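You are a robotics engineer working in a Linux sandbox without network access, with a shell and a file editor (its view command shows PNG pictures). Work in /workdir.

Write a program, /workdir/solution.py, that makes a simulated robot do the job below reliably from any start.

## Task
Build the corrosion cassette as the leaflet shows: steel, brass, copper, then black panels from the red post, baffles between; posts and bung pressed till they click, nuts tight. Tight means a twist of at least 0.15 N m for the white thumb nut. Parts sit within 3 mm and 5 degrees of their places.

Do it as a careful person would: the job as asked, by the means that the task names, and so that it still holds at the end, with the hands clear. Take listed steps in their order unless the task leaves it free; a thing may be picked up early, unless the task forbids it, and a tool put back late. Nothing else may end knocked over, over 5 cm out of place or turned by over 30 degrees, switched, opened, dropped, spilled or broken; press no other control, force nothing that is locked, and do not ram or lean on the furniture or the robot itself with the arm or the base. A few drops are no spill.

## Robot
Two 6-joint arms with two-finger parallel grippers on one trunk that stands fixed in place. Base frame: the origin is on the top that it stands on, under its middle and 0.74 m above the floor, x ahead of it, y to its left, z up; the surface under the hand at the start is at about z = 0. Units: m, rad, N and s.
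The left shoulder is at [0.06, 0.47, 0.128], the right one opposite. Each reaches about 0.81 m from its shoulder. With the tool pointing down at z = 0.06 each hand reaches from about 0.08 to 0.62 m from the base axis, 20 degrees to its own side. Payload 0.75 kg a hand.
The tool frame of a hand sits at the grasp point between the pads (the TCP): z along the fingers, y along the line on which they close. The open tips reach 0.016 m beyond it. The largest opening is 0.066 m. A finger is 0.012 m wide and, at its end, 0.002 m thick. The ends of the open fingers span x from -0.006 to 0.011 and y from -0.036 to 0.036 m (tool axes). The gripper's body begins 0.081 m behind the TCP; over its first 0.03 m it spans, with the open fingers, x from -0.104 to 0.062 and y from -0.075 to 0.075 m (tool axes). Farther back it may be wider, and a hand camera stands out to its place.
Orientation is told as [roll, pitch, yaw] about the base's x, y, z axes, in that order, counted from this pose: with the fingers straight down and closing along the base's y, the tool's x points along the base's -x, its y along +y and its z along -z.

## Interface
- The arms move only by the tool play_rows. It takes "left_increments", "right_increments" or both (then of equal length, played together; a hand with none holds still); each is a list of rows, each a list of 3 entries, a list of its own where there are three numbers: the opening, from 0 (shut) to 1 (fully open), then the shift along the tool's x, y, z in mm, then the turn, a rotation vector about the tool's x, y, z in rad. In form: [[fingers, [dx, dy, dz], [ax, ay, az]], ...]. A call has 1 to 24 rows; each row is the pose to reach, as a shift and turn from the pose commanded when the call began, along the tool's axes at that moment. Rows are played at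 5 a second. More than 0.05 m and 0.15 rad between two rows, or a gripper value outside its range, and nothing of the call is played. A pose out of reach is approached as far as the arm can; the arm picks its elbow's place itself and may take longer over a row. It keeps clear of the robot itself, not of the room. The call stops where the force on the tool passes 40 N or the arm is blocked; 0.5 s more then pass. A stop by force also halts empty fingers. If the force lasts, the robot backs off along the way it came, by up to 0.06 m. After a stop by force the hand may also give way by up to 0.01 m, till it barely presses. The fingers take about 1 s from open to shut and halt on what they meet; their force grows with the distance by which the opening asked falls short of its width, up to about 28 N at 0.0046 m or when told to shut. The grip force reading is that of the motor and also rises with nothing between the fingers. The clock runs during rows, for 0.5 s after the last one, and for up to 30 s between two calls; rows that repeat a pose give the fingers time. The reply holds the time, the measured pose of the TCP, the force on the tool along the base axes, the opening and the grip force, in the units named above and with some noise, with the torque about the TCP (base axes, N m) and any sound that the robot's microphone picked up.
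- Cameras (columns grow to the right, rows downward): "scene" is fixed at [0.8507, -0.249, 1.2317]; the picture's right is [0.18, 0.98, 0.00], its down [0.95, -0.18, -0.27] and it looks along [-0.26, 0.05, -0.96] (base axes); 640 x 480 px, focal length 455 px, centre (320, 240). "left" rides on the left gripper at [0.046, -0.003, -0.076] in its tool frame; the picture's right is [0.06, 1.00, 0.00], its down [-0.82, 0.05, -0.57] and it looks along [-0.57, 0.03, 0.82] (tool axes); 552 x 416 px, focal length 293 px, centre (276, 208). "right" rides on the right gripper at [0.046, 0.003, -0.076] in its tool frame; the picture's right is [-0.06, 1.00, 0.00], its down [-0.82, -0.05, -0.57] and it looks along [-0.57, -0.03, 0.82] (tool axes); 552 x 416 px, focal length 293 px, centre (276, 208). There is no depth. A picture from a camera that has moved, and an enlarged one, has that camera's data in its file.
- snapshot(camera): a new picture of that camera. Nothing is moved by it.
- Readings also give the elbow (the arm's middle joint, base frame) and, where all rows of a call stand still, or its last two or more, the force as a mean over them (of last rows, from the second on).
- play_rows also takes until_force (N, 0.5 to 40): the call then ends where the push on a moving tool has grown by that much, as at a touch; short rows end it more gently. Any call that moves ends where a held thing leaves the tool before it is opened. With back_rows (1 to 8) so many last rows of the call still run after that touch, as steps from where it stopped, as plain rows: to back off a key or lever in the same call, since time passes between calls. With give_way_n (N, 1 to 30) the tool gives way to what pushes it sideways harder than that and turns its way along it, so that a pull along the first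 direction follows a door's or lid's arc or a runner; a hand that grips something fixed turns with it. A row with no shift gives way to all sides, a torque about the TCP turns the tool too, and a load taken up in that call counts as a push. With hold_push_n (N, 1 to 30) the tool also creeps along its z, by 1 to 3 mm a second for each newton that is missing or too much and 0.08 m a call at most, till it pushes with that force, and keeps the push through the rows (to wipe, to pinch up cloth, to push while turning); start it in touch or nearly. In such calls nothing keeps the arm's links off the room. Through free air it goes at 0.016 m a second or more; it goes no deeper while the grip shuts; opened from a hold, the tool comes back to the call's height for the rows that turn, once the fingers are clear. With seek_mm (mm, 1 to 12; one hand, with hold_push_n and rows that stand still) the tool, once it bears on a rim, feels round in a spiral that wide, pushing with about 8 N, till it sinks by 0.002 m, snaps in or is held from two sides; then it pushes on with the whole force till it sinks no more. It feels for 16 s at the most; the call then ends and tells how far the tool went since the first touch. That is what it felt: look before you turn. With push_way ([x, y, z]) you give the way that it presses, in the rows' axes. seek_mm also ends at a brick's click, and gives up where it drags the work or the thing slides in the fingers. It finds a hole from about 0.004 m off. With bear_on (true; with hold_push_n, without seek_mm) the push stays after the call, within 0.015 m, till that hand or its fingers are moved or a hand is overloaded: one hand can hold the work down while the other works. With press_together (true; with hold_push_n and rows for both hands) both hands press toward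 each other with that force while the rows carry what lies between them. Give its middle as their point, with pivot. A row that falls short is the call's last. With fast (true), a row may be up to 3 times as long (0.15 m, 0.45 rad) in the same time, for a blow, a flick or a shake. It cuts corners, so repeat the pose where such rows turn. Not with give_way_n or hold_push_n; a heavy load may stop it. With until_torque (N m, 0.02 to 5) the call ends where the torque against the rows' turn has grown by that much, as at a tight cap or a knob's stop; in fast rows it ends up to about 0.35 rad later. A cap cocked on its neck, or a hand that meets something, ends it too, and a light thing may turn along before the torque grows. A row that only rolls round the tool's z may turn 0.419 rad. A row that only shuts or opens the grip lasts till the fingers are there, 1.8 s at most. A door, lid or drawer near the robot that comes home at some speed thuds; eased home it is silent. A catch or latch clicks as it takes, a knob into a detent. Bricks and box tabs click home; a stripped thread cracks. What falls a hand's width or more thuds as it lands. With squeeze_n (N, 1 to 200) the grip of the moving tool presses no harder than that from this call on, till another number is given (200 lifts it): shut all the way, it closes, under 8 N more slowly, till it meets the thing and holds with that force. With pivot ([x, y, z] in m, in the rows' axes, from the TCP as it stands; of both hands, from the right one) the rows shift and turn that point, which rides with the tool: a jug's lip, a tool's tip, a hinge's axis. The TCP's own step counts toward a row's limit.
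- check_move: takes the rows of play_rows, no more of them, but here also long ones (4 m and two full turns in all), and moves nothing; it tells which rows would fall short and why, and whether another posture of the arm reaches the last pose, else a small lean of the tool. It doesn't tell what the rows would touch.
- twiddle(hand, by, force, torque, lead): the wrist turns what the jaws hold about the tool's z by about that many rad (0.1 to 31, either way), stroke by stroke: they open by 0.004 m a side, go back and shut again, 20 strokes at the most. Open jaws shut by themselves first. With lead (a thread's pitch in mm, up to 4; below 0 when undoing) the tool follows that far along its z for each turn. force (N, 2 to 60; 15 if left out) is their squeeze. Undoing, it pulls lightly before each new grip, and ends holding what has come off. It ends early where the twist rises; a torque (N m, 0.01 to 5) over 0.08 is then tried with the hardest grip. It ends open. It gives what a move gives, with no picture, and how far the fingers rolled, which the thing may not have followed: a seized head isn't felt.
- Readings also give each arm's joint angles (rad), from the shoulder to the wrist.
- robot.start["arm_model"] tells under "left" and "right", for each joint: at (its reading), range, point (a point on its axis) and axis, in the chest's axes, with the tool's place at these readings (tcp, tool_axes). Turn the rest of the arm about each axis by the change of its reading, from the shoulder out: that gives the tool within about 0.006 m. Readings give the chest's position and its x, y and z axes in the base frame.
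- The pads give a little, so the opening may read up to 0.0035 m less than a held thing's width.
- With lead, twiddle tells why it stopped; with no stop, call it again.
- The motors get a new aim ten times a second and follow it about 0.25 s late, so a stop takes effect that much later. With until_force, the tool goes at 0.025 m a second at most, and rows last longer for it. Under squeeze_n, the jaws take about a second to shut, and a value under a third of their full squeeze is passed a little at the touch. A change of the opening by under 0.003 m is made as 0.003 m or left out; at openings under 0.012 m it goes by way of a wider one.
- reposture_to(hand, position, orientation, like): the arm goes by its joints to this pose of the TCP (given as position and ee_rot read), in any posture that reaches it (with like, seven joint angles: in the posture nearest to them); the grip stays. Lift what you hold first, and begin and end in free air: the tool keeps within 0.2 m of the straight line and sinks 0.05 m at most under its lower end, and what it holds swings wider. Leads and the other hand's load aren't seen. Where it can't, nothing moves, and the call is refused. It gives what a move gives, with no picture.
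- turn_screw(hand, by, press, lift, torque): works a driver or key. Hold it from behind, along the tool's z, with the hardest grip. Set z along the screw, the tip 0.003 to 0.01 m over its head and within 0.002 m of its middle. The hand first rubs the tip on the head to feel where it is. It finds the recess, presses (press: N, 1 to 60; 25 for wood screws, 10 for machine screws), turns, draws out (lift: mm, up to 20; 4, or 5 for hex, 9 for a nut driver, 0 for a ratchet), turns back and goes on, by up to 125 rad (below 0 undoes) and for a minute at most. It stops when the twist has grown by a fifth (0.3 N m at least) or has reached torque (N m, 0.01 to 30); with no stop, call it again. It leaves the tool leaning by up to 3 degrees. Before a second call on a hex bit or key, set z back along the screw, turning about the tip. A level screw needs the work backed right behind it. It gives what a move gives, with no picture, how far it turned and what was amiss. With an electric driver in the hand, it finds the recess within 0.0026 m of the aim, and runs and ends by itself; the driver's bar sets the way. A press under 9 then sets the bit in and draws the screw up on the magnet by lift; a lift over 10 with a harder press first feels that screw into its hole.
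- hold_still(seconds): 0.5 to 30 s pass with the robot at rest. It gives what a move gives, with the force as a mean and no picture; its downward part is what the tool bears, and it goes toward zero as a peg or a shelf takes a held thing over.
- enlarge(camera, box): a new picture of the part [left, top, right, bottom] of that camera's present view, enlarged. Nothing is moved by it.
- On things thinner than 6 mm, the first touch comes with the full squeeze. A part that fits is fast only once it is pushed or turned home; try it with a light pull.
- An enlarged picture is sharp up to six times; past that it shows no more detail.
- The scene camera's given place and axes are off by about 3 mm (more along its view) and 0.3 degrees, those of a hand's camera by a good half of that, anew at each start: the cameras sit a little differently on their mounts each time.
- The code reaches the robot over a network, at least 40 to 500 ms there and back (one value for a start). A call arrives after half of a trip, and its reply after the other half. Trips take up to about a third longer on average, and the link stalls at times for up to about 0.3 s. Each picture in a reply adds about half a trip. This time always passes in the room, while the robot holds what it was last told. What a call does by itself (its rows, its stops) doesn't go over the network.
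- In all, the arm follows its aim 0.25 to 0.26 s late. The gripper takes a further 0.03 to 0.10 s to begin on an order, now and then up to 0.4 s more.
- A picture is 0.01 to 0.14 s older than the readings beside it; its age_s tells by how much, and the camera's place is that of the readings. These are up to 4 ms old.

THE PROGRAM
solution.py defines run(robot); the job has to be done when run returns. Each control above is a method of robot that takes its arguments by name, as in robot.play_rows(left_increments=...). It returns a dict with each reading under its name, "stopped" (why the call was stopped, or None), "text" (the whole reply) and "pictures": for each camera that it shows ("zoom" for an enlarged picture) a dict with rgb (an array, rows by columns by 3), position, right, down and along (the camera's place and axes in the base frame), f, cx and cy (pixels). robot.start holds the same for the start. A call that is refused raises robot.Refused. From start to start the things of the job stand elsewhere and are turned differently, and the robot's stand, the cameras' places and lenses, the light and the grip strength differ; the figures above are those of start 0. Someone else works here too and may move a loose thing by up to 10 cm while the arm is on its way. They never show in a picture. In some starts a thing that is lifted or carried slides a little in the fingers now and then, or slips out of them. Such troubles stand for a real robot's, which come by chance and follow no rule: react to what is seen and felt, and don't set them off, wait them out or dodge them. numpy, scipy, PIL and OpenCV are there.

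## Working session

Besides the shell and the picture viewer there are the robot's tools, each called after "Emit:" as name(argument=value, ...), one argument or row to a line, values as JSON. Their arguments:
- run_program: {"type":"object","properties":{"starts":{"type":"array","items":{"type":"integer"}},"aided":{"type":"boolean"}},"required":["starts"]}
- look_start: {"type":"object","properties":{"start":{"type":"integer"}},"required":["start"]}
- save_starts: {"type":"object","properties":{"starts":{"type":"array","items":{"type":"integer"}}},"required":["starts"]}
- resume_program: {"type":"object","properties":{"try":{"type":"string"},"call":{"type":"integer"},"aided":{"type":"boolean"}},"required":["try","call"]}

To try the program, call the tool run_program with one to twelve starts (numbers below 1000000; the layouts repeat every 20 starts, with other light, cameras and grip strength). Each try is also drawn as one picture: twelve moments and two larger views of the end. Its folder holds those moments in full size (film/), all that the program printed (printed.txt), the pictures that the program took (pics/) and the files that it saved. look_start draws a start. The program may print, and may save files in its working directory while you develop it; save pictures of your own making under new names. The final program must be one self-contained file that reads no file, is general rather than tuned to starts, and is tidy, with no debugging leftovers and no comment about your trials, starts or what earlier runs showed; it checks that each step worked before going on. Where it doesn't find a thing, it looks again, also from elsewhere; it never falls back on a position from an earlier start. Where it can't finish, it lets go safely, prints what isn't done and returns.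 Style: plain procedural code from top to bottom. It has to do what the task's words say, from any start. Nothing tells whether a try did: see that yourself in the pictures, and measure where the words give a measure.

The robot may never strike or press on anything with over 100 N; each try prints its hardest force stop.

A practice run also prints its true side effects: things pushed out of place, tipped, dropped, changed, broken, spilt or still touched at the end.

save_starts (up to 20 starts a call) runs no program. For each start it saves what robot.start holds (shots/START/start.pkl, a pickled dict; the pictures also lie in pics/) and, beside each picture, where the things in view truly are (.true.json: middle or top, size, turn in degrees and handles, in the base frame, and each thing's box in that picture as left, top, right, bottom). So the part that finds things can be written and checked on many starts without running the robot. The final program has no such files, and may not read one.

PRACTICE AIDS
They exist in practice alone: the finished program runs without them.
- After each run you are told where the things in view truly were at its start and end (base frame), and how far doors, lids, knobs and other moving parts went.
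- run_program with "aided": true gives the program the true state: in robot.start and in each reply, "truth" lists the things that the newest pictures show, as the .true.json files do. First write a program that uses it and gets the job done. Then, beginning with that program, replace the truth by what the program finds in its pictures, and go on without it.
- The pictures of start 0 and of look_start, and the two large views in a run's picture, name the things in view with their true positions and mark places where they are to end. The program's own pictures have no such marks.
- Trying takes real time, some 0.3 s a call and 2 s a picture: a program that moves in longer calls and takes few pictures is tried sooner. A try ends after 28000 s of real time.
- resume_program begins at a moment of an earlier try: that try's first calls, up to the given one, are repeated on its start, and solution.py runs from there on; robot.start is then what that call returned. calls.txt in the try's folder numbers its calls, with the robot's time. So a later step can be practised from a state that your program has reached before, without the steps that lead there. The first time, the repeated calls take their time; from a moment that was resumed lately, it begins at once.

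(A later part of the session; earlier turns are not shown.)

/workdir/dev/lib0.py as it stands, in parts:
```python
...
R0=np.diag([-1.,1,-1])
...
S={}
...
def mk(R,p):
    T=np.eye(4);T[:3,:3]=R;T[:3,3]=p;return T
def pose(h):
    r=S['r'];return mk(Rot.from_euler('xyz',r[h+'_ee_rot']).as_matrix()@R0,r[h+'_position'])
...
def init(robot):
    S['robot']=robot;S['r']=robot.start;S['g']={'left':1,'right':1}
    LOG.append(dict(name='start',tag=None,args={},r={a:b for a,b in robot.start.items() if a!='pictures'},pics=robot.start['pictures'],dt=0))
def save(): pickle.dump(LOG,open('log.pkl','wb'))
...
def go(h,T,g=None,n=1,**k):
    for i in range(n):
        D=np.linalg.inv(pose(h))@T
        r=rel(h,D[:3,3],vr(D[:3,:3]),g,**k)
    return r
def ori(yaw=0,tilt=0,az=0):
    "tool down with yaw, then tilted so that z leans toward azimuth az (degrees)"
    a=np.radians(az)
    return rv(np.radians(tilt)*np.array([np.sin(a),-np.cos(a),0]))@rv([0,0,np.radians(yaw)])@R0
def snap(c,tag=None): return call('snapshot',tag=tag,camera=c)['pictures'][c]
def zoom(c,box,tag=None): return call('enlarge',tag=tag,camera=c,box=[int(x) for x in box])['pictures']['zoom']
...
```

```bash
cd /workdir; ls runs; cat runs/004*/printed.txt | cut -c1-200
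```

```text
002_start0
003_start0
004_start0
004_start9
(0.36, 0.1, 0.16) [0.3613, 0.0994, 0.159] [-0.003, -0.002, 0.004] [0.888, 0.424, 0.0, 1.208, 0.002, 1.508, 0.89] None [-0.6, 1.2, 4.2]
(0.4, 0.05, 0.16) [0.3998, 0.0499, 0.1564] [-0.091, -0.243, -0.517] [0.892, 0.475, 0.0, 1.157, -0.003, 1.251, 0.363] None [-5.3, 7.3, -2.2]
(0.45, 0.02, 0.13) [0.4508, 0.0177, 0.1307] [-0.082, -0.436, -0.682] [0.855, 0.579, 0.0, 1.11, 0.01, 1.011, 0.15] None [-11.1, 12.6, -1.4]
(0.45, 0.1, 0.16) [0.4522, 0.1022, 0.1599] [0.113, -0.128, -1.579] [0.747, 0.534, 0.0, 1.033, 0.016, 1.407, -0.827] None [3.0, -3.0, -5.9]
(0.5, 0.12, 0.14) [0.5007, 0.1181, 0.1429] [0.26, -0.092, -2.11] [0.653, 0.567, 0.0, 1.051, 0.063, 1.257, -1.457] None [-5.4, 3.3, -0.2]
(0.5, 0.05, 0.12) [0.5009, 0.05, 0.1171] [0.29, 0.325, -2.915] [0.799, 0.653, 0.0, 1.023, -0.133, 1.051, -2.124] None [-0.1, 0.6, 1.0]
(0.48, 0.0, 0.12) [0.4813, 0.0, 0.1209] [-0.005, 0.529, 3.136] [0.972, 0.887, 0.0, 0.613, -0.443, 1.349, -2.14] None [-15.6, 21.8, -3.6]
(0.46, 0.0, 0.12) [0.4595, 0.0002, 0.1185] [0.003, 0.518, 2.794] [0.958, 0.677, 0.0, 1.004, -0.332, 1.045, -2.426] None [7.5, -10.6, -3.0]
(0.46, 0.1, 0.16) [0.4605, 0.1012, 0.161] [0.148, -0.091, -1.752] [0.745, 0.56, 0.0, 0.984, -0.003, 1.422, -1.0] None [15.5, -14.2, 1.8]
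(0.4, 0.12, 0.15) [0.3984, 0.1193, 0.1502] [0.0, 0.0, -0.348] [0.803, 0.466, 0.0, 1.169, 0.0, 1.506, 0.454] None [13.1, -14.0, 1.0]
0 1 [0.3975, 0.1202, 0.1498] [0.0, 0.003, -0.348] [0.803, 0.464, 0.0, 1.175, 0.002, 1.506, 0.454] [13.0, -14.2, 1.8]
0 1 [0.3969, 0.121, 0.1503] [0.0, 0.003, -0.348] [0.803, 0.461, 0.0, 1.178, 0.002, 1.506, 0.454] [14.2, -13.5, 2.2]
0 1 [0.3956, 0.1221, 0.1499] [0.002, 0.005, -0.348] [0.803, 0.456, 0.0, 1.189, 0.002, 1.504, 0.454] [13.5, -14.1, 3.3]
0 1 [0.3946, 0.1231, 0.1509] [0.002, 0.005, -0.348] [0.803, 0.45, 0.0, 1.194, 0.002, 1.504, 0.454] [13.2, -13.4, 3.3]
0 1 [0.3941, 0.1236, 0.1507] [0.002, 0.005, -0.348] [0.803, 0.447, 0.0, 1.197, 0.002, 1.503, 0.454] [12.0, -12.2, 2.5]
0 1 [0.3933, 0.1232, 0.1506] [0.002, 0.007, -0.349] [0.805, 0.447, 0.0, 1.201, 0.002, 1.503, 0.456] [14.0, -14.7, 3.1]
0 -1 [0.3932, 0.1233, 0.1507] [0.002, 0.006, -0.349] [0.805, 0.447, 0.0, 1.201, 0.002, 1.503, 0.456] [8.4, -8.7, -0.3]
0 -1 [0.3932, 0.1233, 0.1508] [0.002, 0.006, -0.349] [0.805, 0.445, 0.0, 1.201, 0.002, 1.501, 0.456] [0.2, 1.0, -4.3]
0 -1 [0.3933, 0.1232, 0.1511] [0.002, 0.006, -0.349] [0.805, 0.445, 0.0, 1.201, 0.002, 1.501, 0.456] [-2.1, 1.7, -5.5]
0 -1 [0.3943, 0.1224, 0.1526] [0.0, 0.002, -0.349] [0.805, 0.445, 0.0, 1.196, 0.002, 1.503, 0.456] [-4.9, 4.9, -5.2]
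0 -1 [0.3946, 0.1224, 0.1531] [-0.002, 0.0, -0.349] [0.805, 0.445, 0.0, 1.194, 0.002, 1.503, 0.456] [-5.4, 5.7, -6.3]
0 -1 [0.3957, 0.1211, 0.1567] [-0.005, -0.007, -0.349] [0.805, 0.445, 0.0, 1.182, 0.002, 1.506, 0.456] [-8.9, 8.9, -5.4]
0 -1 [0.3966, 0.1219, 0.1569] [-0.005, -0.007, -0.347] [0.801, 0.445, 0.0, 1.182, 0.002, 1.506, 0.454] [-6.1, 8.1, -4.9]
0 -1 [0.3976, 0.1209, 0.159] [-0.007, -0.012, -0.347] [0.801, 0.447, 0.0, 1.171, 0.002, 1.51, 0.454] [-11.3, 12.3, -5.4]
1 1 [0.398, 0.1212, 0.159] [-0.007, -0.012, -0.347] [0.801, 0.447, 0.0, 1.171, 0.002, 1.51, 0.452] [-5.2, 6.9, -2.6]
1 1 [0.3985, 0.1217, 0.1591] [-0.007, -0.012, -0.347] [0.799, 0.447, 0.0, 1.171, 0.002, 1.51, 0.452] [-5.9, 5.9, -2.4]
1 1 [0.3995, 0.1227, 0.1591] [-0.007, -0.012, -0.347] [0.796, 0.447, 0.0, 1.171, 0.002, 1.51, 0.449] [0.9, -0.7, 2.0]
1 1 [0.4001, 0.1234, 0.1588] [-0.007, -0.01, -0.347] [0.794, 0.447, 0.0, 1.173, 0.002, 1.51, 0.447] [5.6, -5.6, 5.1]
1 1 [0.4004, 0.1237, 0.1585] [-0.007, -0.01, -0.347] [0.792, 0.447, 0.0, 1.173, 0.002, 1.51, 0.445] [6.7, -6.0, 4.7]
1 1 [0.4008, 0.1248, 0.1582] [-0.007, -0.01, -0.347] [0.792, 0.447, 0.0, 1.175, 0.002, 1.51, 0.443] [6.0, -7.3, 4.4]
1 -1 [0.4008, 0.1248, 0.1581] [-0.007, -0.01, -0.347] [0.792, 0.447, 0.0, 1.175, 0.002, 1.51, 0.443] [5.5, -5.7, 4.1]
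1 -1 [0.4008, 0.1249, 0.158] [-0.007, -0.01, -0.347] [0.791, 0.447, 0.0, 1.175, 0.002, 1.51, 0.443] [0.7, 0.2, 1.1]
1 -1 [0.4008, 0.1248, 0.158] [-0.007, -0.01, -0.347] [0.791, 0.447, 0.0, 1.175, 0.002, 1.51, 0.443] [-2.8, 3.2, -0.5]
1 -1 [0.4007, 0.1247, 0.158] [-0.007, -0.01, -0.347] [0.792, 0.447, 0.0, 1.175, 0.002, 1.51, 0.443] [-6.9, 6.9, -2.8]
1 -1 [0.3995, 0.1233, 0.1579] [-0.007, -0.01, -0.349] [0.796, 0.447, 0.0, 1.175, 0.002, 1.51, 0.445] [-8.0, 8.6, -4.7]
1 -1 [0.3995, 0.1232, 0.158] [-0.007, -0.01, -0.347] [0.796, 0.447, 0.0, 1.173, 0.002, 1.51, 0.447] [-6.4, 7.2, -3.8]
1 -1 [0.3989, 0.1219, 0.1586] [-0.007, -0.012, -0.347] [0.798, 0.447, 0.0, 1.171, 0.002, 1.51, 0.449] [-10.7, 11.4, -5.0]
1 -1 [0.3985, 0.1204, 0.159] [-0.009, -0.012, -0.349] [0.801, 0.449, 0.0, 1.168, 0.002, 1.511, 0.45] [-11.3, 11.4, -4.1]
2 1 [0.3986, 0.1203, 0.159] [-0.009, -0.012, -0.349] [0.801, 0.45, 0.0, 1.166, 0.002, 1.511, 0.45] [-5.0, 5.6, -1.3]
2 1 [0.3986, 0.1203, 0.159] [-0.009, -0.012, -0.349] [0.801, 0.45, 0.0, 1.166, 0.002, 1.511, 0.45] [-2.3, 2.2, 0.5]
2 1 [0.3985, 0.1205, 0.1584] [-0.007, -0.012, -0.349] [0.801, 0.45, 0.0, 1.166, 0.002, 1.511, 0.45] [-4.8, 5.5, -0.3]
2 1 [0.3989, 0.12, 0.1583] [-0.009, -0.014, -0.349] [0.801, 0.45, 0.0, 1.166, 0.002, 1.508, 0.45] [1.8, -1.1, 4.2]
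2 1 [0.3988, 0.1197, 0.1581] [-0.009, -0.016, -0.349] [0.801, 0.452, 0.0, 1.168, 0.002, 1.506, 0.45] [0.3, 0.5, 3.9]
2 1 [0.3992, 0.1193, 0.1576] [-0.01, -0.017, -0.349] [0.801, 0.452, 0.0, 1.168, 0.002, 1.503, 0.45] [0.7, -1.4, 5.0]
2 -1 [0.3995, 0.1192, 0.1574] [-0.01, -0.016, -0.349] [0.801, 0.452, 0.0, 1.168, 0.002, 1.503, 0.45] [0.6, -1.1, 3.7]
2 -1 [0.3994, 0.1192, 0.1572] [-0.01, -0.016, -0.349] [0.801, 0.452, 0.0, 1.168, 0.002, 1.503, 0.45] [-0.9, 1.2, 1.4]
2 -1 [0.3994, 0.1192, 0.1571] [-0.01, -0.016, -0.349] [0.801, 0.452, 0.0, 1.168, 0.002, 1.503, 0.45] [-3.5, 3.3, 0.4]
2 -1 [0.3993, 0.1192, 0.157] [-0.01, -0.016, -0.349] [0.801, 0.452, 0.0, 1.168, 0.002, 1.503, 0.452] [-2.0, 2.5, 0.6]
2 -1 [0.3991, 0.1195, 0.1569] [-0.009, -0.014, -0.349] [0.801, 0.454, 0.0, 1.168, 0.002, 1.504, 0.452] [-3.1, 4.0, -2.4]
2 -1 [0.3989, 0.1197, 0.157] [-0.008, -0.012, -0.349] [0.801, 0.454, 0.0, 1.168, 0.002, 1.508, 0.452] [-2.6, 3.3, -2.5]
2 -1 [0.3984, 0.1201, 0.1571] [-0.007, -0.009, -0.349] [0.801, 0.454, 0.0, 1.168, 0.002, 1.511, 0.452] [-5.9, 6.2, -3.9]
2 -1 [0.398, 0.1207, 0.1573] [-0.005, -0.007, -0.349] [0.801, 0.454, 0.0, 1.166, 0.002, 1.515, 0.452] [-8.9, 8.8, -5.9]
[('start', 0), ('play_rows', 0.7), ('play_rows', 0.4), ('snapshot', 0.4), ('play_rows', 1.0), ('play_rows', 0.4), ('snapshot', 0.4), ('play_rows', 0.6), ('play_rows', 0.5), ('snapshot', 0.5), ('play_r
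(0.36, 0.1, 0.16) [0.3604, 0.0998, 0.1589] [0.0, -0.002, -0.002] [0.89, 0.422, 0.0, 1.211, 0.0, 1.508, 0.887] None [-9.2, 10.8, -2.9]
(0.4, 0.05, 0.16) [0.4016, 0.0494, 0.1604] [-0.094, -0.246, -0.511] [0.89, 0.476, 0.0, 1.141, -0.002, 1.262, 0.365] None [-3.9, 3.6, -0.5]
(0.45, 0.02, 0.13) [0.4506, 0.018, 0.1301] [-0.082, -0.433, -0.684] [0.855, 0.579, 0.0, 1.108, 0.012, 1.014, 0.148] None [-9.0, 10.6, -1.5]
(0.45, 0.1, 0.16) [0.4501, 0.1023, 0.1582] [0.108, -0.126, -1.576] [0.749, 0.532, 0.0, 1.042, 0.017, 1.403, -0.822] None [1.8, -1.5, -6.0]
(0.5, 0.12, 0.14) [0.5006, 0.1186, 0.1427] [0.257, -0.093, -2.112] [0.653, 0.567, 0.0, 1.049, 0.063, 1.26, -1.459] None [0.5, -0.1, 5.3]
(0.5, 0.05, 0.12) [0.5003, 0.0518, 0.1166] [0.281, 0.33, -2.918] [0.799, 0.649, 0.0, 1.03, -0.14, 1.052, -2.122] None [-11.5, 11.9, -2.3]
(0.48, 0.0, 0.12) [0.4795, -0.0007, 0.1214] [-0.005, 0.527, 3.136] [0.976, 0.883, 0.0, 0.618, -0.443, 1.351, -2.136] None [-13.0, 20.0, -2.2]
(0.46, 0.0, 0.12) [0.4597, 0.0004, 0.1195] [0.005, 0.525, 2.796] [0.958, 0.672, 0.0, 1.011, -0.335, 1.038, -2.423] None [12.4, -20.0, -0.1]
(0.46, 0.1, 0.16) [0.46, 0.1015, 0.1602] [0.147, -0.089, -1.747] [0.745, 0.56, 0.0, 0.99, -0.005, 1.421, -0.995] None [15.4, -14.6, 3.3]
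(0.4, 0.12, 0.15) [0.3969, 0.1209, 0.1498] [0.0, 0.009, -0.349] [0.803, 0.464, 0.0, 1.173, 0.003, 1.513, 0.452] None [2.4, -3.5, -3.0]
0 1 [0.3968, 0.1208, 0.1501] [0.0, 0.009, -0.347] [0.803, 0.464, 0.0, 1.173, 0.003, 1.513, 0.454] [6.6, -6.9, -2.4]
0 1 [0.3968, 0.1208, 0.1503] [0.0, 0.007, -0.346] [0.803, 0.463, 0.0, 1.173, 0.003, 1.513, 0.456] [10.2, -10.2, 0.2]
0 1 [0.3956, 0.1218, 0.1497] [0.001, 0.011, -0.346] [0.803, 0.459, 0.0, 1.182, 0.003, 1.511, 0.456] [13.8, -13.9, 2.2]
0 1 [0.395, 0.1214, 0.1499] [0.002, 0.01, -0.344] [0.803, 0.459, 0.0, 1.182, 0.003, 1.511, 0.459] [12.6, -12.7, 1.0]
0 1 [0.3945, 0.1221, 0.1504] [0.002, 0.01, -0.344] [0.805, 0.456, 0.0, 1.187, 0.003, 1.51, 0.459] [13.8, -12.8, 3.0]
0 1 [0.3944, 0.1221, 0.1505] [0.002, 0.01, -0.344] [0.805, 0.456, 0.0, 1.187, 0.003, 1.51, 0.459] [13.2, -13.6, 2.2]
0 -1 [0.3943, 0.1221, 0.1506] [0.002, 0.01, -0.344] [0.805, 0.454, 0.0, 1.187, 0.003, 1.51, 0.459] [12.4, -12.4, 1.7]
0 -1 [0.3943, 0.1221, 0.1508] [0.0, 0.01, -0.344] [0.805, 0.454, 0.0, 1.187, 0.003, 1.51, 0.459] [4.0, -3.4, -2.7]
0 -1 [0.3944, 0.122, 0.1509] [0.0, 0.009, -0.344] [0.805, 0.454, 0.0, 1.187, 0.003, 1.51, 0.459] [1.2, -1.4, -3.9]
0 -1 [0.3943, 0.1217, 0.1514] [0.0, 0.007, -0.344] [0.805, 0.454, 0.0, 1.185, 0.003, 1.51, 0.459] [-2.5, 3.3, -5.3]
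0 -1 [0.395, 0.1209, 0.1533] [-0.002, 0.004, -0.344] [0.805, 0.454, 0.0, 1.18, 0.003, 1.511, 0.459] [-5.1, 4.2, -4.8]
0 -1 [0.3954, 0.1204, 0.1547] [-0.004, 0.0, -0.344] [0.805, 0.454, 0.0, 1.175, 0.003, 1.513, 0.459] [-6.0, 6.3, -5.1]
0 -1 [0.3963, 0.1197, 0.1572] [-0.007, -0.003, -0.344] [0.805, 0.454, 0.0, 1.166, 0.005, 1.517, 0.459] [-8.3, 8.6, -5.2]
0 -1 [0.3971, 0.1189, 0.1596] [-0.009, -0.007, -0.344] [0.805, 0.454, 0.0, 1.159, 0.005, 1.52, 0.459] [-9.7, 10.0, -4.2]
1 1 [0.3979, 0.1199, 0.1596] [-0.009, -0.007, -0.344] [0.801, 0.454, 0.0, 1.159, 0.005, 1.52, 0.456] [-7.2, 6.6, -2.3]
1 1 [0.3986, 0.1205, 0.1595] [-0.009, -0.007, -0.346] [0.799, 0.454, 0.0, 1.159, 0.005, 1.52, 0.454] [1.7, -2.5, 2.8]
1 1 [0.3987, 0.1206, 0.1595] [-0.009, -0.007, -0.346] [0.799, 0.454, 0.0, 1.159, 0.005, 1.52, 0.454] [-3.6, 3.5, -0.6]
1 1 [0.4003, 0.1219, 0.1591] [-0.009, -0.007, -0.346] [0.794, 0.454, 0.0, 1.159, 0.005, 1.52, 0.449] [3.7, -4.3, 4.5]
1 1 [0.3998, 0.1227, 0.1574] [-0.007, -0.004, -0.345] [0.794, 0.454, 0.0, 1.164, 0.005, 1.517, 0.447] [6.4, -6.0, 3.6]
1 1 [0.4007, 0.1239, 0.1569] [-0.007, -0.004, -0.345] [0.791, 0.454, 0.0, 1.168, 0.005, 1.517, 0.445] [5.8, -6.5, 3.8]
1 -1 [0.4008, 0.124, 0.1568] [-0.007, -0.004, -0.345] [0.791, 0.454, 0.0, 1.168, 0.005, 1.517, 0.445] [-0.5, -0.7, -0.3]
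1 -1 [0.4008, 0.1239, 0.1568] [-0.007, -0.004, -0.345] [0.791, 0.454, 0.0, 1.168, 0.005, 1.517, 0.445] [1.0, -0.2, 0.3]
1 -1 [0.4008, 0.1239, 0.1568] [-0.007, -0.004, -0.345] [0.791, 0.454, 0.0, 1.168, 0.005, 1.517, 0.445] [-4.3, 4.3, -1.2]
1 -1 [0.4001, 0.1234, 0.1568] [-0.007, -0.004, -0.345] [0.792, 0.454, 0.0, 1.168, 0.005, 1.517, 0.447] [-0.9, 0.4, 0.0]
1 -1 [0.3992, 0.1223, 0.1567] [-0.007, -0.004, -0.345] [0.796, 0.454, 0.0, 1.166, 0.005, 1.517, 0.449] [-7.1, 7.9, -3.4]
1 -1 [0.3991, 0.1213, 0.1576] [-0.009, -0.006, -0.345] [0.798, 0.454, 0.0, 1.164, 0.005, 1.517, 0.45] [-9.2, 10.3, -4.4]
1 -1 [0.3993, 0.1206, 0.1592] [-0.009, -0.007, -0.346] [0.798, 0.454, 0.0, 1.157, 0.005, 1.52, 0.452] [-10.6, 10.8, -4.1]
1 -1 [0.3983, 0.1195, 0.1591] [-0.009, -0.007, -0.346] [0.801, 0.456, 0.0, 1.157, 0.005, 1.52, 0.456] [-10.6, 11.2, -3.5]
2 1 [0.3982, 0.1191, 0.158] [-0.009, -0.005, -0.344] [0.801, 0.457, 0.0, 1.157, 0.005, 1.52, 0.457] [-9.1, 9.9, -2.8]
2 1 [0.3985, 0.1187, 0.158] [-0.009, -0.007, -0.344] [0.801, 0.457, 0.0, 1.155, 0.005, 1.517, 0.457] [-1.7, 2.3, 2.3]
2 1 [0.3985, 0.1186, 0.1579] [-0.009, -0.007, -0.344] [0.801, 0.459, 0.0, 1.155, 0.005, 1.517, 0.457] [-1.4, 1.2, 3.0]
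2 1 [0.3988, 0.1183, 0.1576] [-0.01, -0.009, -0.344] [0.803, 0.459, 0.0, 1.155, 0.005, 1.515, 0.457] [-2.7, 2.9, 1.7]
2 1 [0.3992, 0.1178, 0.1573] [-0.012, -0.012, -0.344] [0.803, 0.459, 0.0, 1.157, 0.005, 1.511, 0.457] [2.0, -3.0, 4.8]
2 1 [0.3989, 0.1182, 0.1549] [-0.01, -0.01, -0.344] [0.803, 0.459, 0.0, 1.166, 0.005, 1.504, 0.457] [3.9, -3.0, 4.7]
2 -1 [0.3988, 0.1182, 0.1548] [-0.01, -0.01, -0.344] [0.803, 0.459, 0.0, 1.166, 0.005, 1.504, 0.457] [-2.5, 2.4, -0.4]
2 -1 [0.3987, 0.1181, 0.1547] [-0.01, -0.01, -0.344] [0.803, 0.459, 0.0, 1.166, 0.005, 1.504, 0.457] [-3.8, 3.6, -0.5]
2 -1 [0.398, 0.1188, 0.1547] [-0.009, -0.005, -0.344] [0.803, 0.459, 0.0, 1.166, 0.005, 1.51, 0.457] [-5.0, 4.7, -1.7]
2 -1 [0.3977, 0.1192, 0.1548] [-0.007, -0.003, -0.344] [0.803, 0.459, 0.0, 1.166, 0.005, 1.511, 0.457] [-6.5, 6.6, -4.3]
2 -1 [0.3979, 0.1187, 0.1567] [-0.007, -0.003, -0.344] [0.803, 0.459, 0.0, 1.159, 0.005, 1.517, 0.457] [-8.5, 8.2, -4.6]
2 -1 [0.3978, 0.1187, 0.1568] [-0.007, -0.003, -0.344] [0.803, 0.459, 0.0, 1.157, 0.005, 1.518, 0.457] [-5.6, 4.4, -3.0]
2 -1 [0.3975, 0.119, 0.1569] [-0.007, -0.002, -0.344] [0.803, 0.459, 0.0, 1.157, 0.005, 1.522, 0.457] [-5.5, 4.9, -4.0]
2 -1 [0.3975, 0.119, 0.157] [-0.007, -0.002, -0.344] [0.803, 0.459, 0.0, 1.157, 0.005, 1.522, 0.457] [-6.2, 5.6, -4.6]
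[('start', 0), ('play_rows', 0.7), ('play_rows', 0.5), ('snapshot', 0.5), ('play_rows', 1.0), ('play_rows', 0.5), ('snapshot', 0.5), ('play_rows', 0.7), ('play_rows', 0.4), ('snapshot', 0.6), ('play_r
```

```bash
cd /workdir; cat > dev/util.py <<'E'
import pickle, numpy as np, glob, cv2
from PIL import Image
def load(run):
    f=glob.glob(f'/workdir/runs/{run}*/log.pkl')[0]
    return pickle.load(open(f,'rb'))
def pics(L,tag=None):
    out=[]
    for l in L:
        if l['pics'] and l['name']!='start' and (tag is None or l['tag']==tag):
            for k,p in l['pics'].items(): out.append((l,p))
    return out
def sheet(ims,name,cols=3,scale=1):
    ims=[cv2.resize(i,None,fx=scale,fy=scale,interpolation=cv2.INTER_AREA if scale<1 else cv2.INTER_CUBIC) if scale!=1 else i for i in ims]
    h=max(i.shape[0] for i in ims);w=max(i.shape[1] for i in ims)
    W=np.zeros((h*((len(ims)+cols-1)//cols),w*cols,3),np.uint8)
    for k,i in enumerate(ims):
        W[h*(k//cols):h*(k//cols)+i.shape[0],w*(k%cols):w*(k%cols)+i.shape[1]]=i
    Image.fromarray(W).save('/workdir/pics/'+name+'.png')
E
cd dev; python3 - <<'E'
from util import *
L=load('004_start0')
P=pics(L)
sheet([p['rgb'] for l,p in P[:9]],'a',3)
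sheet([p['rgb'] for l,p in P[10:19]],'b',3)
E
```

```text
(no output)
```

View /workdir/pics/a.png

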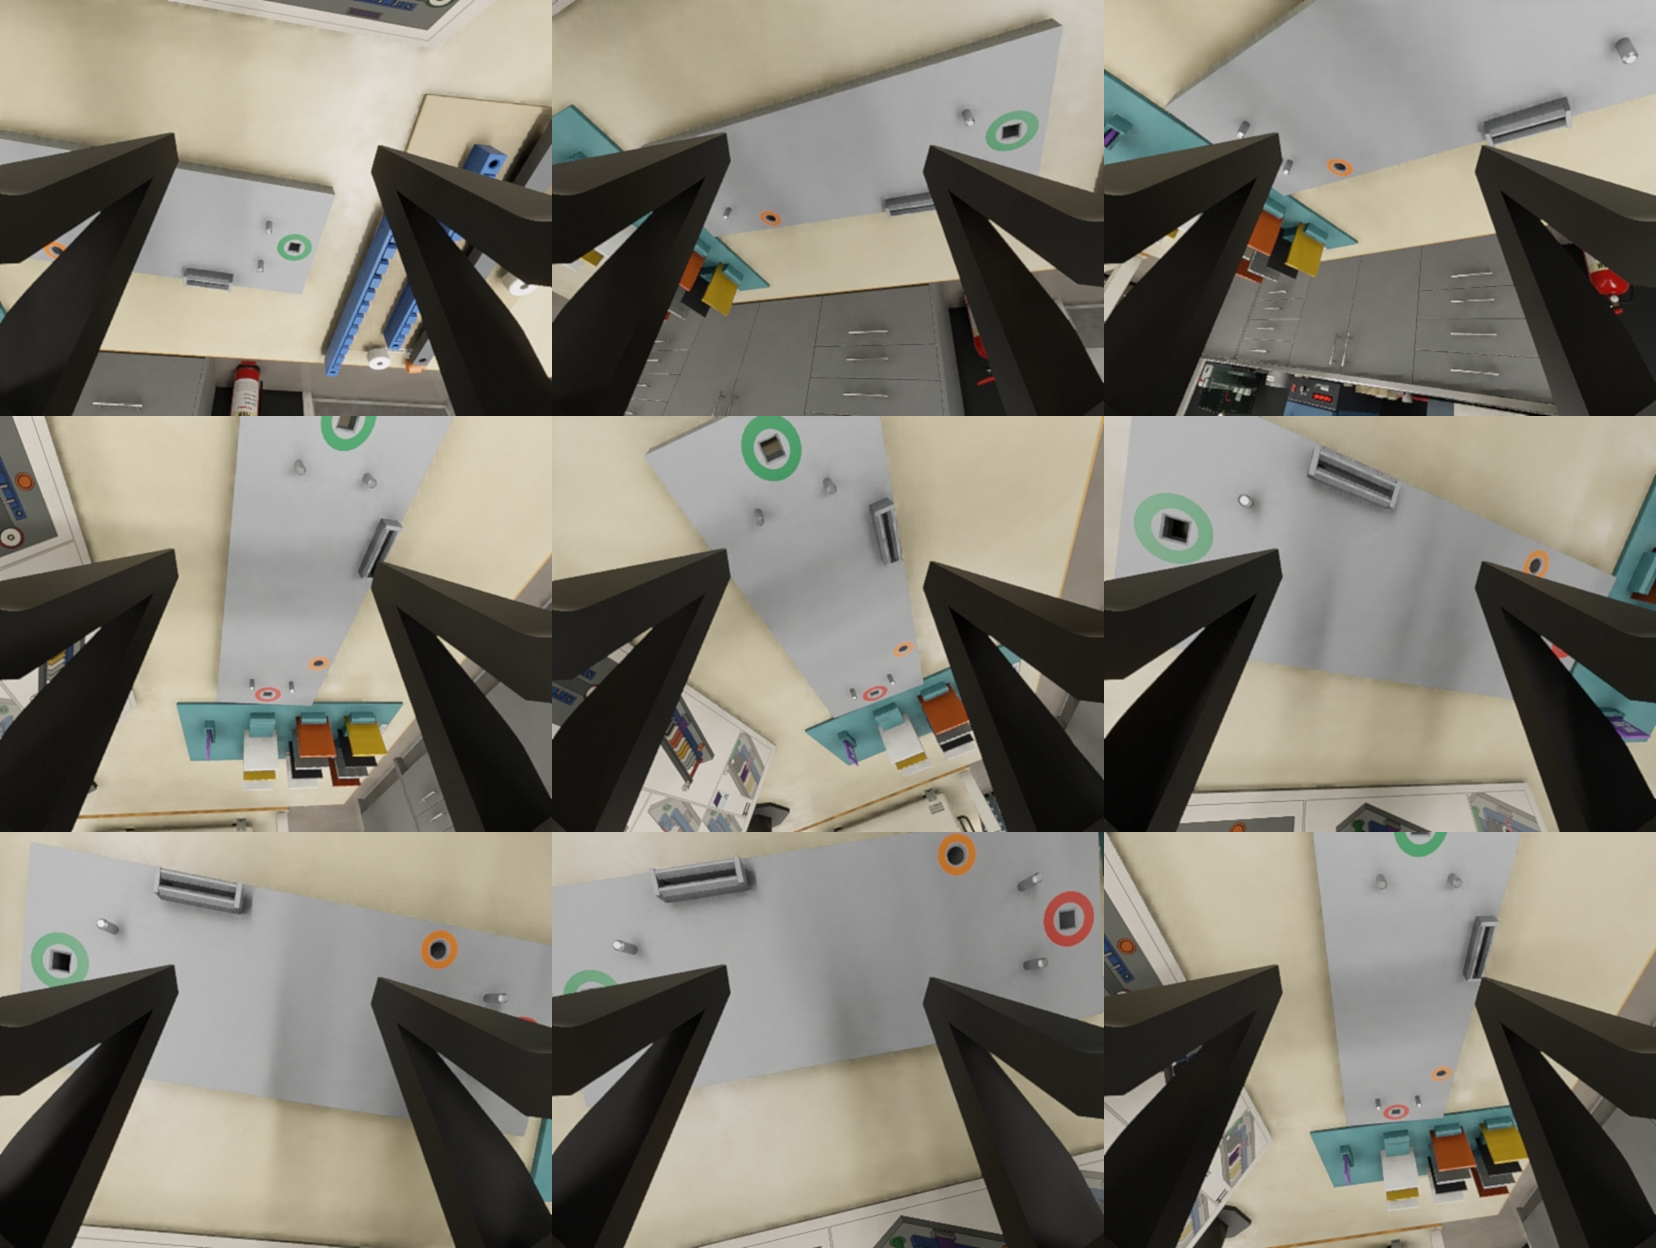

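View /workdir/pics/b.png

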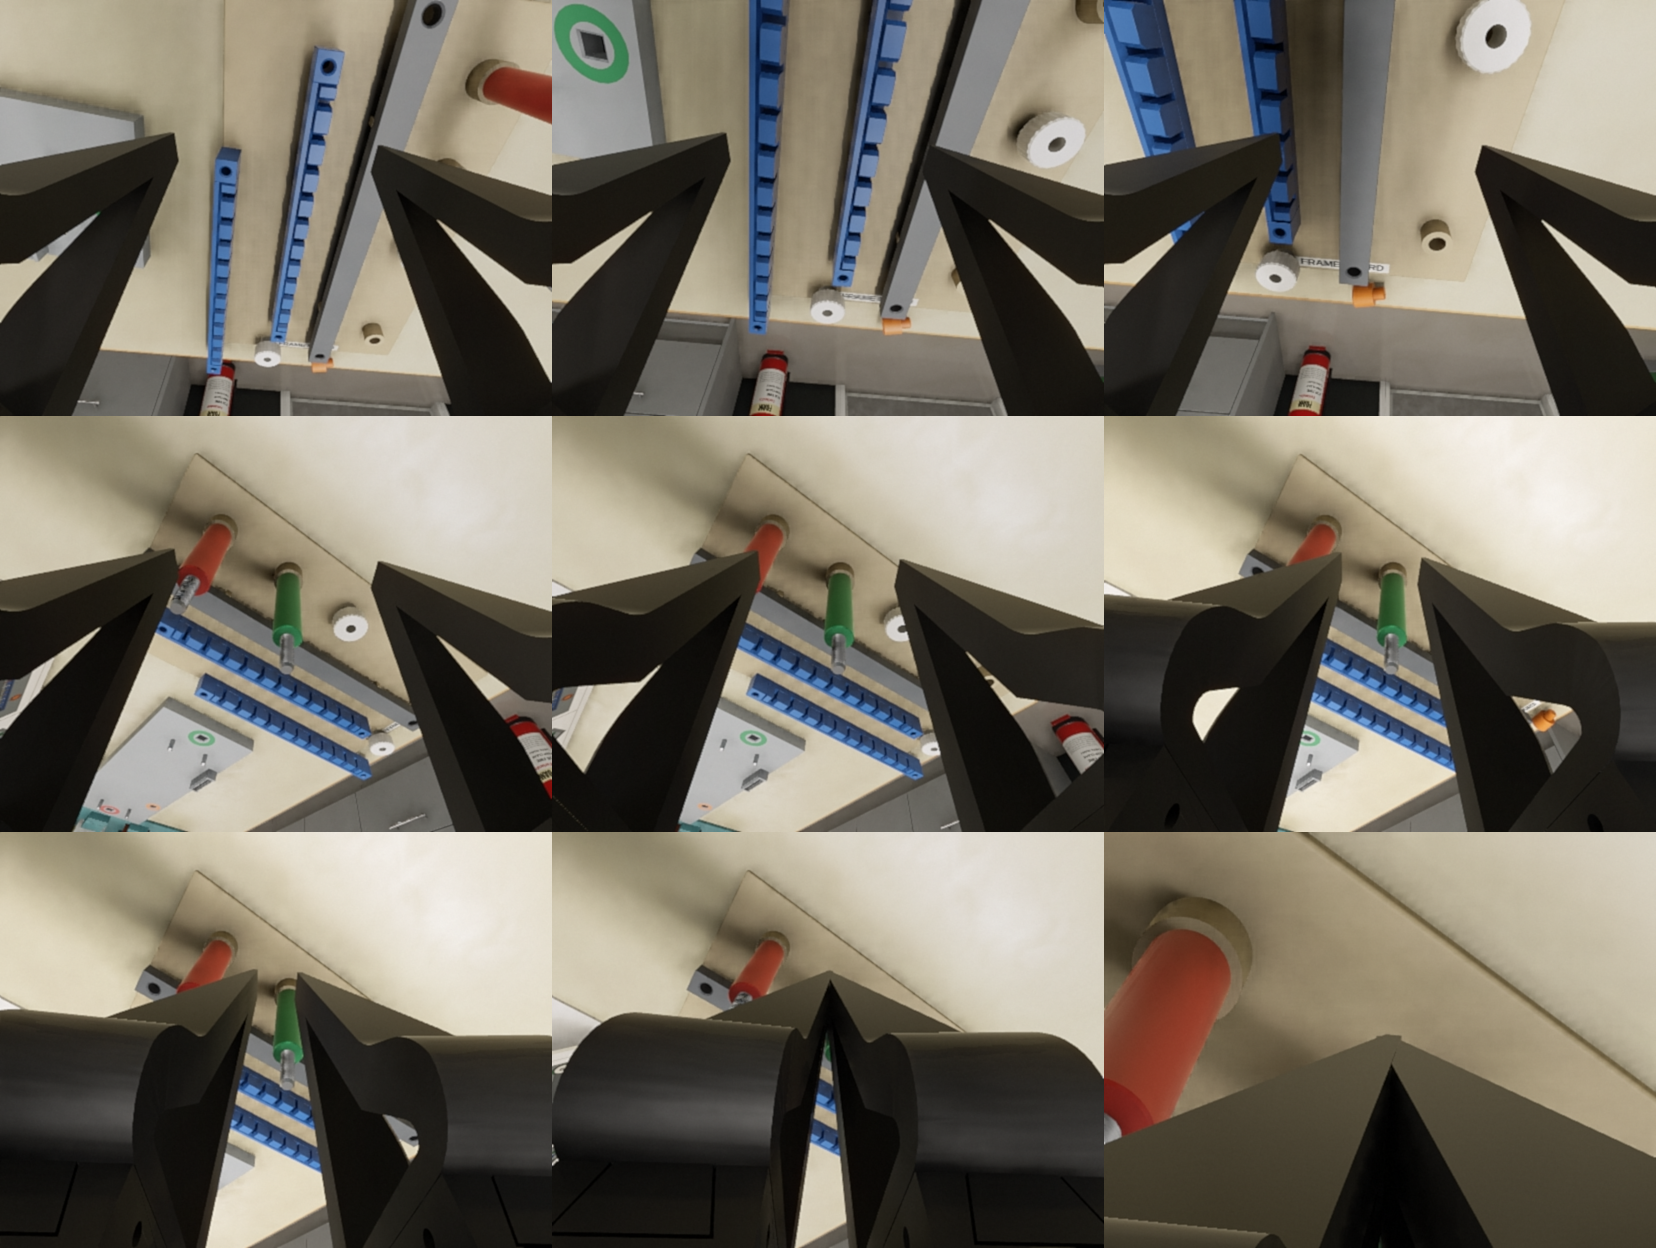

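```bash
cd /workdir; cat > dev/e2.py <<'E'
def look(h,X,R,dist,tag,px=(276,150),zs=(3,)):
    "put hand so that X shows at pixel px at distance dist"
    p=S['robot'].start['pictures'][h]; r0=S['robot'].start
    T0=mk(Rot.from_euler('xyz',r0[h+'_ee_rot']).as_matrix()@R0,r0[h+'_position'])
    C=np.linalg.inv(T0)@mk(np.array([p['right'],p['down'],p['along']]).T,p['position'])
    d=np.array([(px[0]-276)/293,(px[1]-208)/293,1]);d*=dist/np.linalg.norm(d)
    t=C[:3,:3]@d+C[:3,3]
    T=mk(R,np.array(X)-R@t)
    up=pose(h).copy();up[2,3]=max(up[2,3],0.17);go(h,up)
    up=T.copy();up[2,3]=max(up[2,3],0.17);go(h,up)
    r=go(h,T,n=2)
    print(tag,np.round(T[:3,3],3),r[h+'_position'],r['stopped'])
    snap(h,tag)
    for z in zs:
        w=276/z;hh=208/z
        zoom(h,[px[0]-w,px[1]-hh,px[0]+w,px[1]+hh],tag)
def run(robot):
    init(robot)
    try:
        zoom('scene',[300,170,450,280],'sb')
        h='left'
        look(h,(0.40,0.232,0.028),ori(0),0.135,'railend')
        look(h,(0.42,0.232,0.02),ori(-90),0.135,'railside')
        look(h,(0.42,0.274,0.02),ori(90,10,0),0.18,'railside2')
        look(h,(0.395,0.372,0.09),ori(-90,20,-90),0.17,'post',zs=(2,))
        look(h,(0.522,0.372,0.02),ori(-90,35,-90),0.17,'nut')
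        look(h,(0.483,0.134,0.016),ori(0),0.13,'green')
        look(h,(0.53,0.06,0.02),ori(-40,15,-40),0.14,'holder')
        go(h,mk(ori(0),(0.35,0.45,0.22)))
        h='right'
        up=pose(h).copy();up[:3,3]=(0.4,-0.4,0.25);go(h,up)
        look(h,(0.55,-0.24,0.02),ori(0),0.18,'rack',zs=(2,))
        look(h,(0.475,-0.24,0.02),ori(0),0.16,'rackempty')
        look(h,(0.398,-0.27,0.02),ori(0),0.15,'tag')
        look(h,(0.53,-0.10,0.016),ori(30,15,30),0.13,'orange')
        look(h,(0.483,-0.135,0.016),ori(30,15,30),0.14,'pin')
        go(h,mk(ori(0),(0.35,-0.5,0.25)))
        for x in (220,300,380,460):
            for y in (120,190,260): zoom('scene',[x,y,x+106,y+80],'tile')
    finally:
        save()
E
cat dev/lib0.py dev/e2.py > solution.py
cd dev; python3 - <<'E'
from util import *
import json
from lib0 import *
p=json.load(open('/workdir/runs/002_start0/pics/006_zoom.json'));im=np.array(Image.open('/workdir/runs/002_start0/pics/006_zoom.png'))
def ray(u,v,z):
    d=np.array(p['right'])*(u-p['cx'])/p['f']+np.array(p['down'])*(v-p['cy'])/p['f']+np.array(p['along'])
    return np.array(p['position'])+d*(z-p['position'][2])/d[2]
pts=dict(c1=(57,138),c2=(562,94),c3=(593,277),c4=(74,324),red=(98.5,227),green=(545,186.5),orange=(210,288),p1=(139,190),p2=(147,259),p3=(497,157),p4=(508,226),h1=(404,287),h2=(480,279))
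W={k:ray(*v,0.016)[:2] for k,v in pts.items()}
c=(W['red']+W['green'])/2;e=W['green']-W['red'];e/=np.linalg.norm(e);n=np.array([-e[1],e[0]])
print(c,np.degrees(np.arctan2(e[1],e[0])))
for k,v in W.items():print(k,np.round([(v-c)@e*1000,(v-c)@n*1000],1))
E
```

```text
[ 0.48137922 -0.02129139] 84.88673559329756
c1 [-169.7   64.5]
c2 [169.9  63.6]
c3 [169.5 -64.6]
c4 [-170.4  -64.1]
red [-148.2   -0. ]
green [148.2  -0. ]
orange [-80.  -48.4]
p1 [-119.1   23. ]
p2 [-118.8  -24.9]
p3 [119.8  23.5]
p4 [119.7 -24.8]
h1 [ 45.9 -59.7]
h2 [ 96. -59.]
```

Emit:
run_program(
  starts=[9],
)

```text
start 9: the program ran to its end; ended at 90 s after 88 calls; force stops 0; side effects: none; picture: runs/005_start9/film.png
truly, at the start (base frame, m): cassette base middle [0.483, -0.016, 0.016], turned 90.0 degrees; slotted rail middle [0.515, 0.232, 0.017], turned 180.0 degrees; slotted rail middle [0.515, 0.274, 0.017], turned 180.0 degrees; steel panel middle [0.55, -0.279, 0.036], turned 90.0 degrees; steel panel middle [0.625, -0.321, 0.036], turned 90.0 degrees; white baffle middle [0.475, -0.363, 0.036], turned 90.0 degrees; brass panel middle [0.625, -0.237, 0.036], turned 90.0 degrees; brass panel middle [0.475, -0.321, 0.036], turned 90.0 degrees; white baffle middle [0.55, -0.363, 0.036], turned 90.0 degrees; copper panel middle [0.625, -0.363, 0.036], turned 90.0 degrees; copper panel middle [0.55, -0.237, 0.036], turned 90.0 degrees; white baffle middle [0.475, -0.279, 0.036], turned 90.0 degrees; anodised panel middle [0.625, -0.279, 0.036], turned 90.0 degrees; anodised panel middle [0.55, -0.321, 0.036], turned 90.0 degrees; keeper bar middle [0.516, 0.32, 0.02], turned 180.0 degrees; purple lot tag middle [0.398, -0.27, 0.027], turned 90.0 degrees
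truly, at the end (base frame, m): cassette base middle [0.483, -0.016, 0.016], turned 90.0 degrees; slotted rail middle [0.515, 0.232, 0.017], turned 180.0 degrees; slotted rail middle [0.515, 0.274, 0.017], turned 180.0 degrees; steel panel middle [0.55, -0.279, 0.036], turned 90.0 degrees; steel panel middle [0.625, -0.321, 0.036], turned 90.0 degrees; white baffle middle [0.475, -0.363, 0.036], turned 90.0 degrees; brass panel middle [0.625, -0.237, 0.036], turned 90.0 degrees; brass panel middle [0.475, -0.321, 0.036], turned 90.0 degrees; white baffle middle [0.55, -0.363, 0.036], turned 90.0 degrees; copper panel middle [0.625, -0.363, 0.036], turned 90.0 degrees; copper panel middle [0.55, -0.237, 0.036], turned 90.0 degrees; white baffle middle [0.475, -0.279, 0.036], turned 90.0 degrees; anodised panel middle [0.625, -0.279, 0.036], turned 90.0 degrees; anodised panel middle [0.55, -0.321, 0.036], turned 90.0 degrees; keeper bar middle [0.516, 0.32, 0.02], turned 180.0 degrees; purple lot tag middle [0.398, -0.27, 0.027], turned 90.0 degrees
railend [0.391 0.23  0.075] [0.3915, 0.2294, 0.076] None
railside [0.418 0.241 0.067] [0.4181, 0.2408, 0.0662] None
railside2 [0.407 0.247 0.107] [0.4096, 0.2424, 0.1677] None
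post [0.392 0.421 0.157] [0.3915, 0.4214, 0.1584] None
nut [0.519 0.436 0.072] [0.5193, 0.4376, 0.0712] None
green [0.476 0.132 0.059] [0.4757, 0.1314, 0.0574] None
holder [0.511 0.074 0.067] [0.5099, 0.0731, 0.0626] None
rack [ 0.523 -0.239  0.108] [0.5232, -0.2387, 0.1027] None
rackempty [ 0.456 -0.24   0.09 ] [0.4552, -0.2402, 0.0869] None
tag [ 0.383 -0.27   0.081] [0.3835, -0.2705, 0.0784] None
orange [ 0.515 -0.109  0.055] [0.5141, -0.1075, 0.0513] None
pin [ 0.462 -0.147  0.063] [0.4608, -0.1479, 0.0607] None
```

```bash
cd /workdir/dev; python3 - <<'E'
from util import *
L=load('005_start9')
P=[(l,p) for l,p in pics(L) if l['name']=='enlarge' and l['tag'] not in('tile','sb')]
print([l['tag'] for l,p in P],[p['rgb'].shape for l,p in P][:2])
sheet([p['rgb'] for l,p in P],'a',3)
E
```

```text
['railend', 'railside', 'railside2', 'post', 'nut', 'green', 'holder', 'rack', 'rackempty', 'tag', 'orange', 'pin'] [(416, 552, 3), (416, 552, 3)]
```

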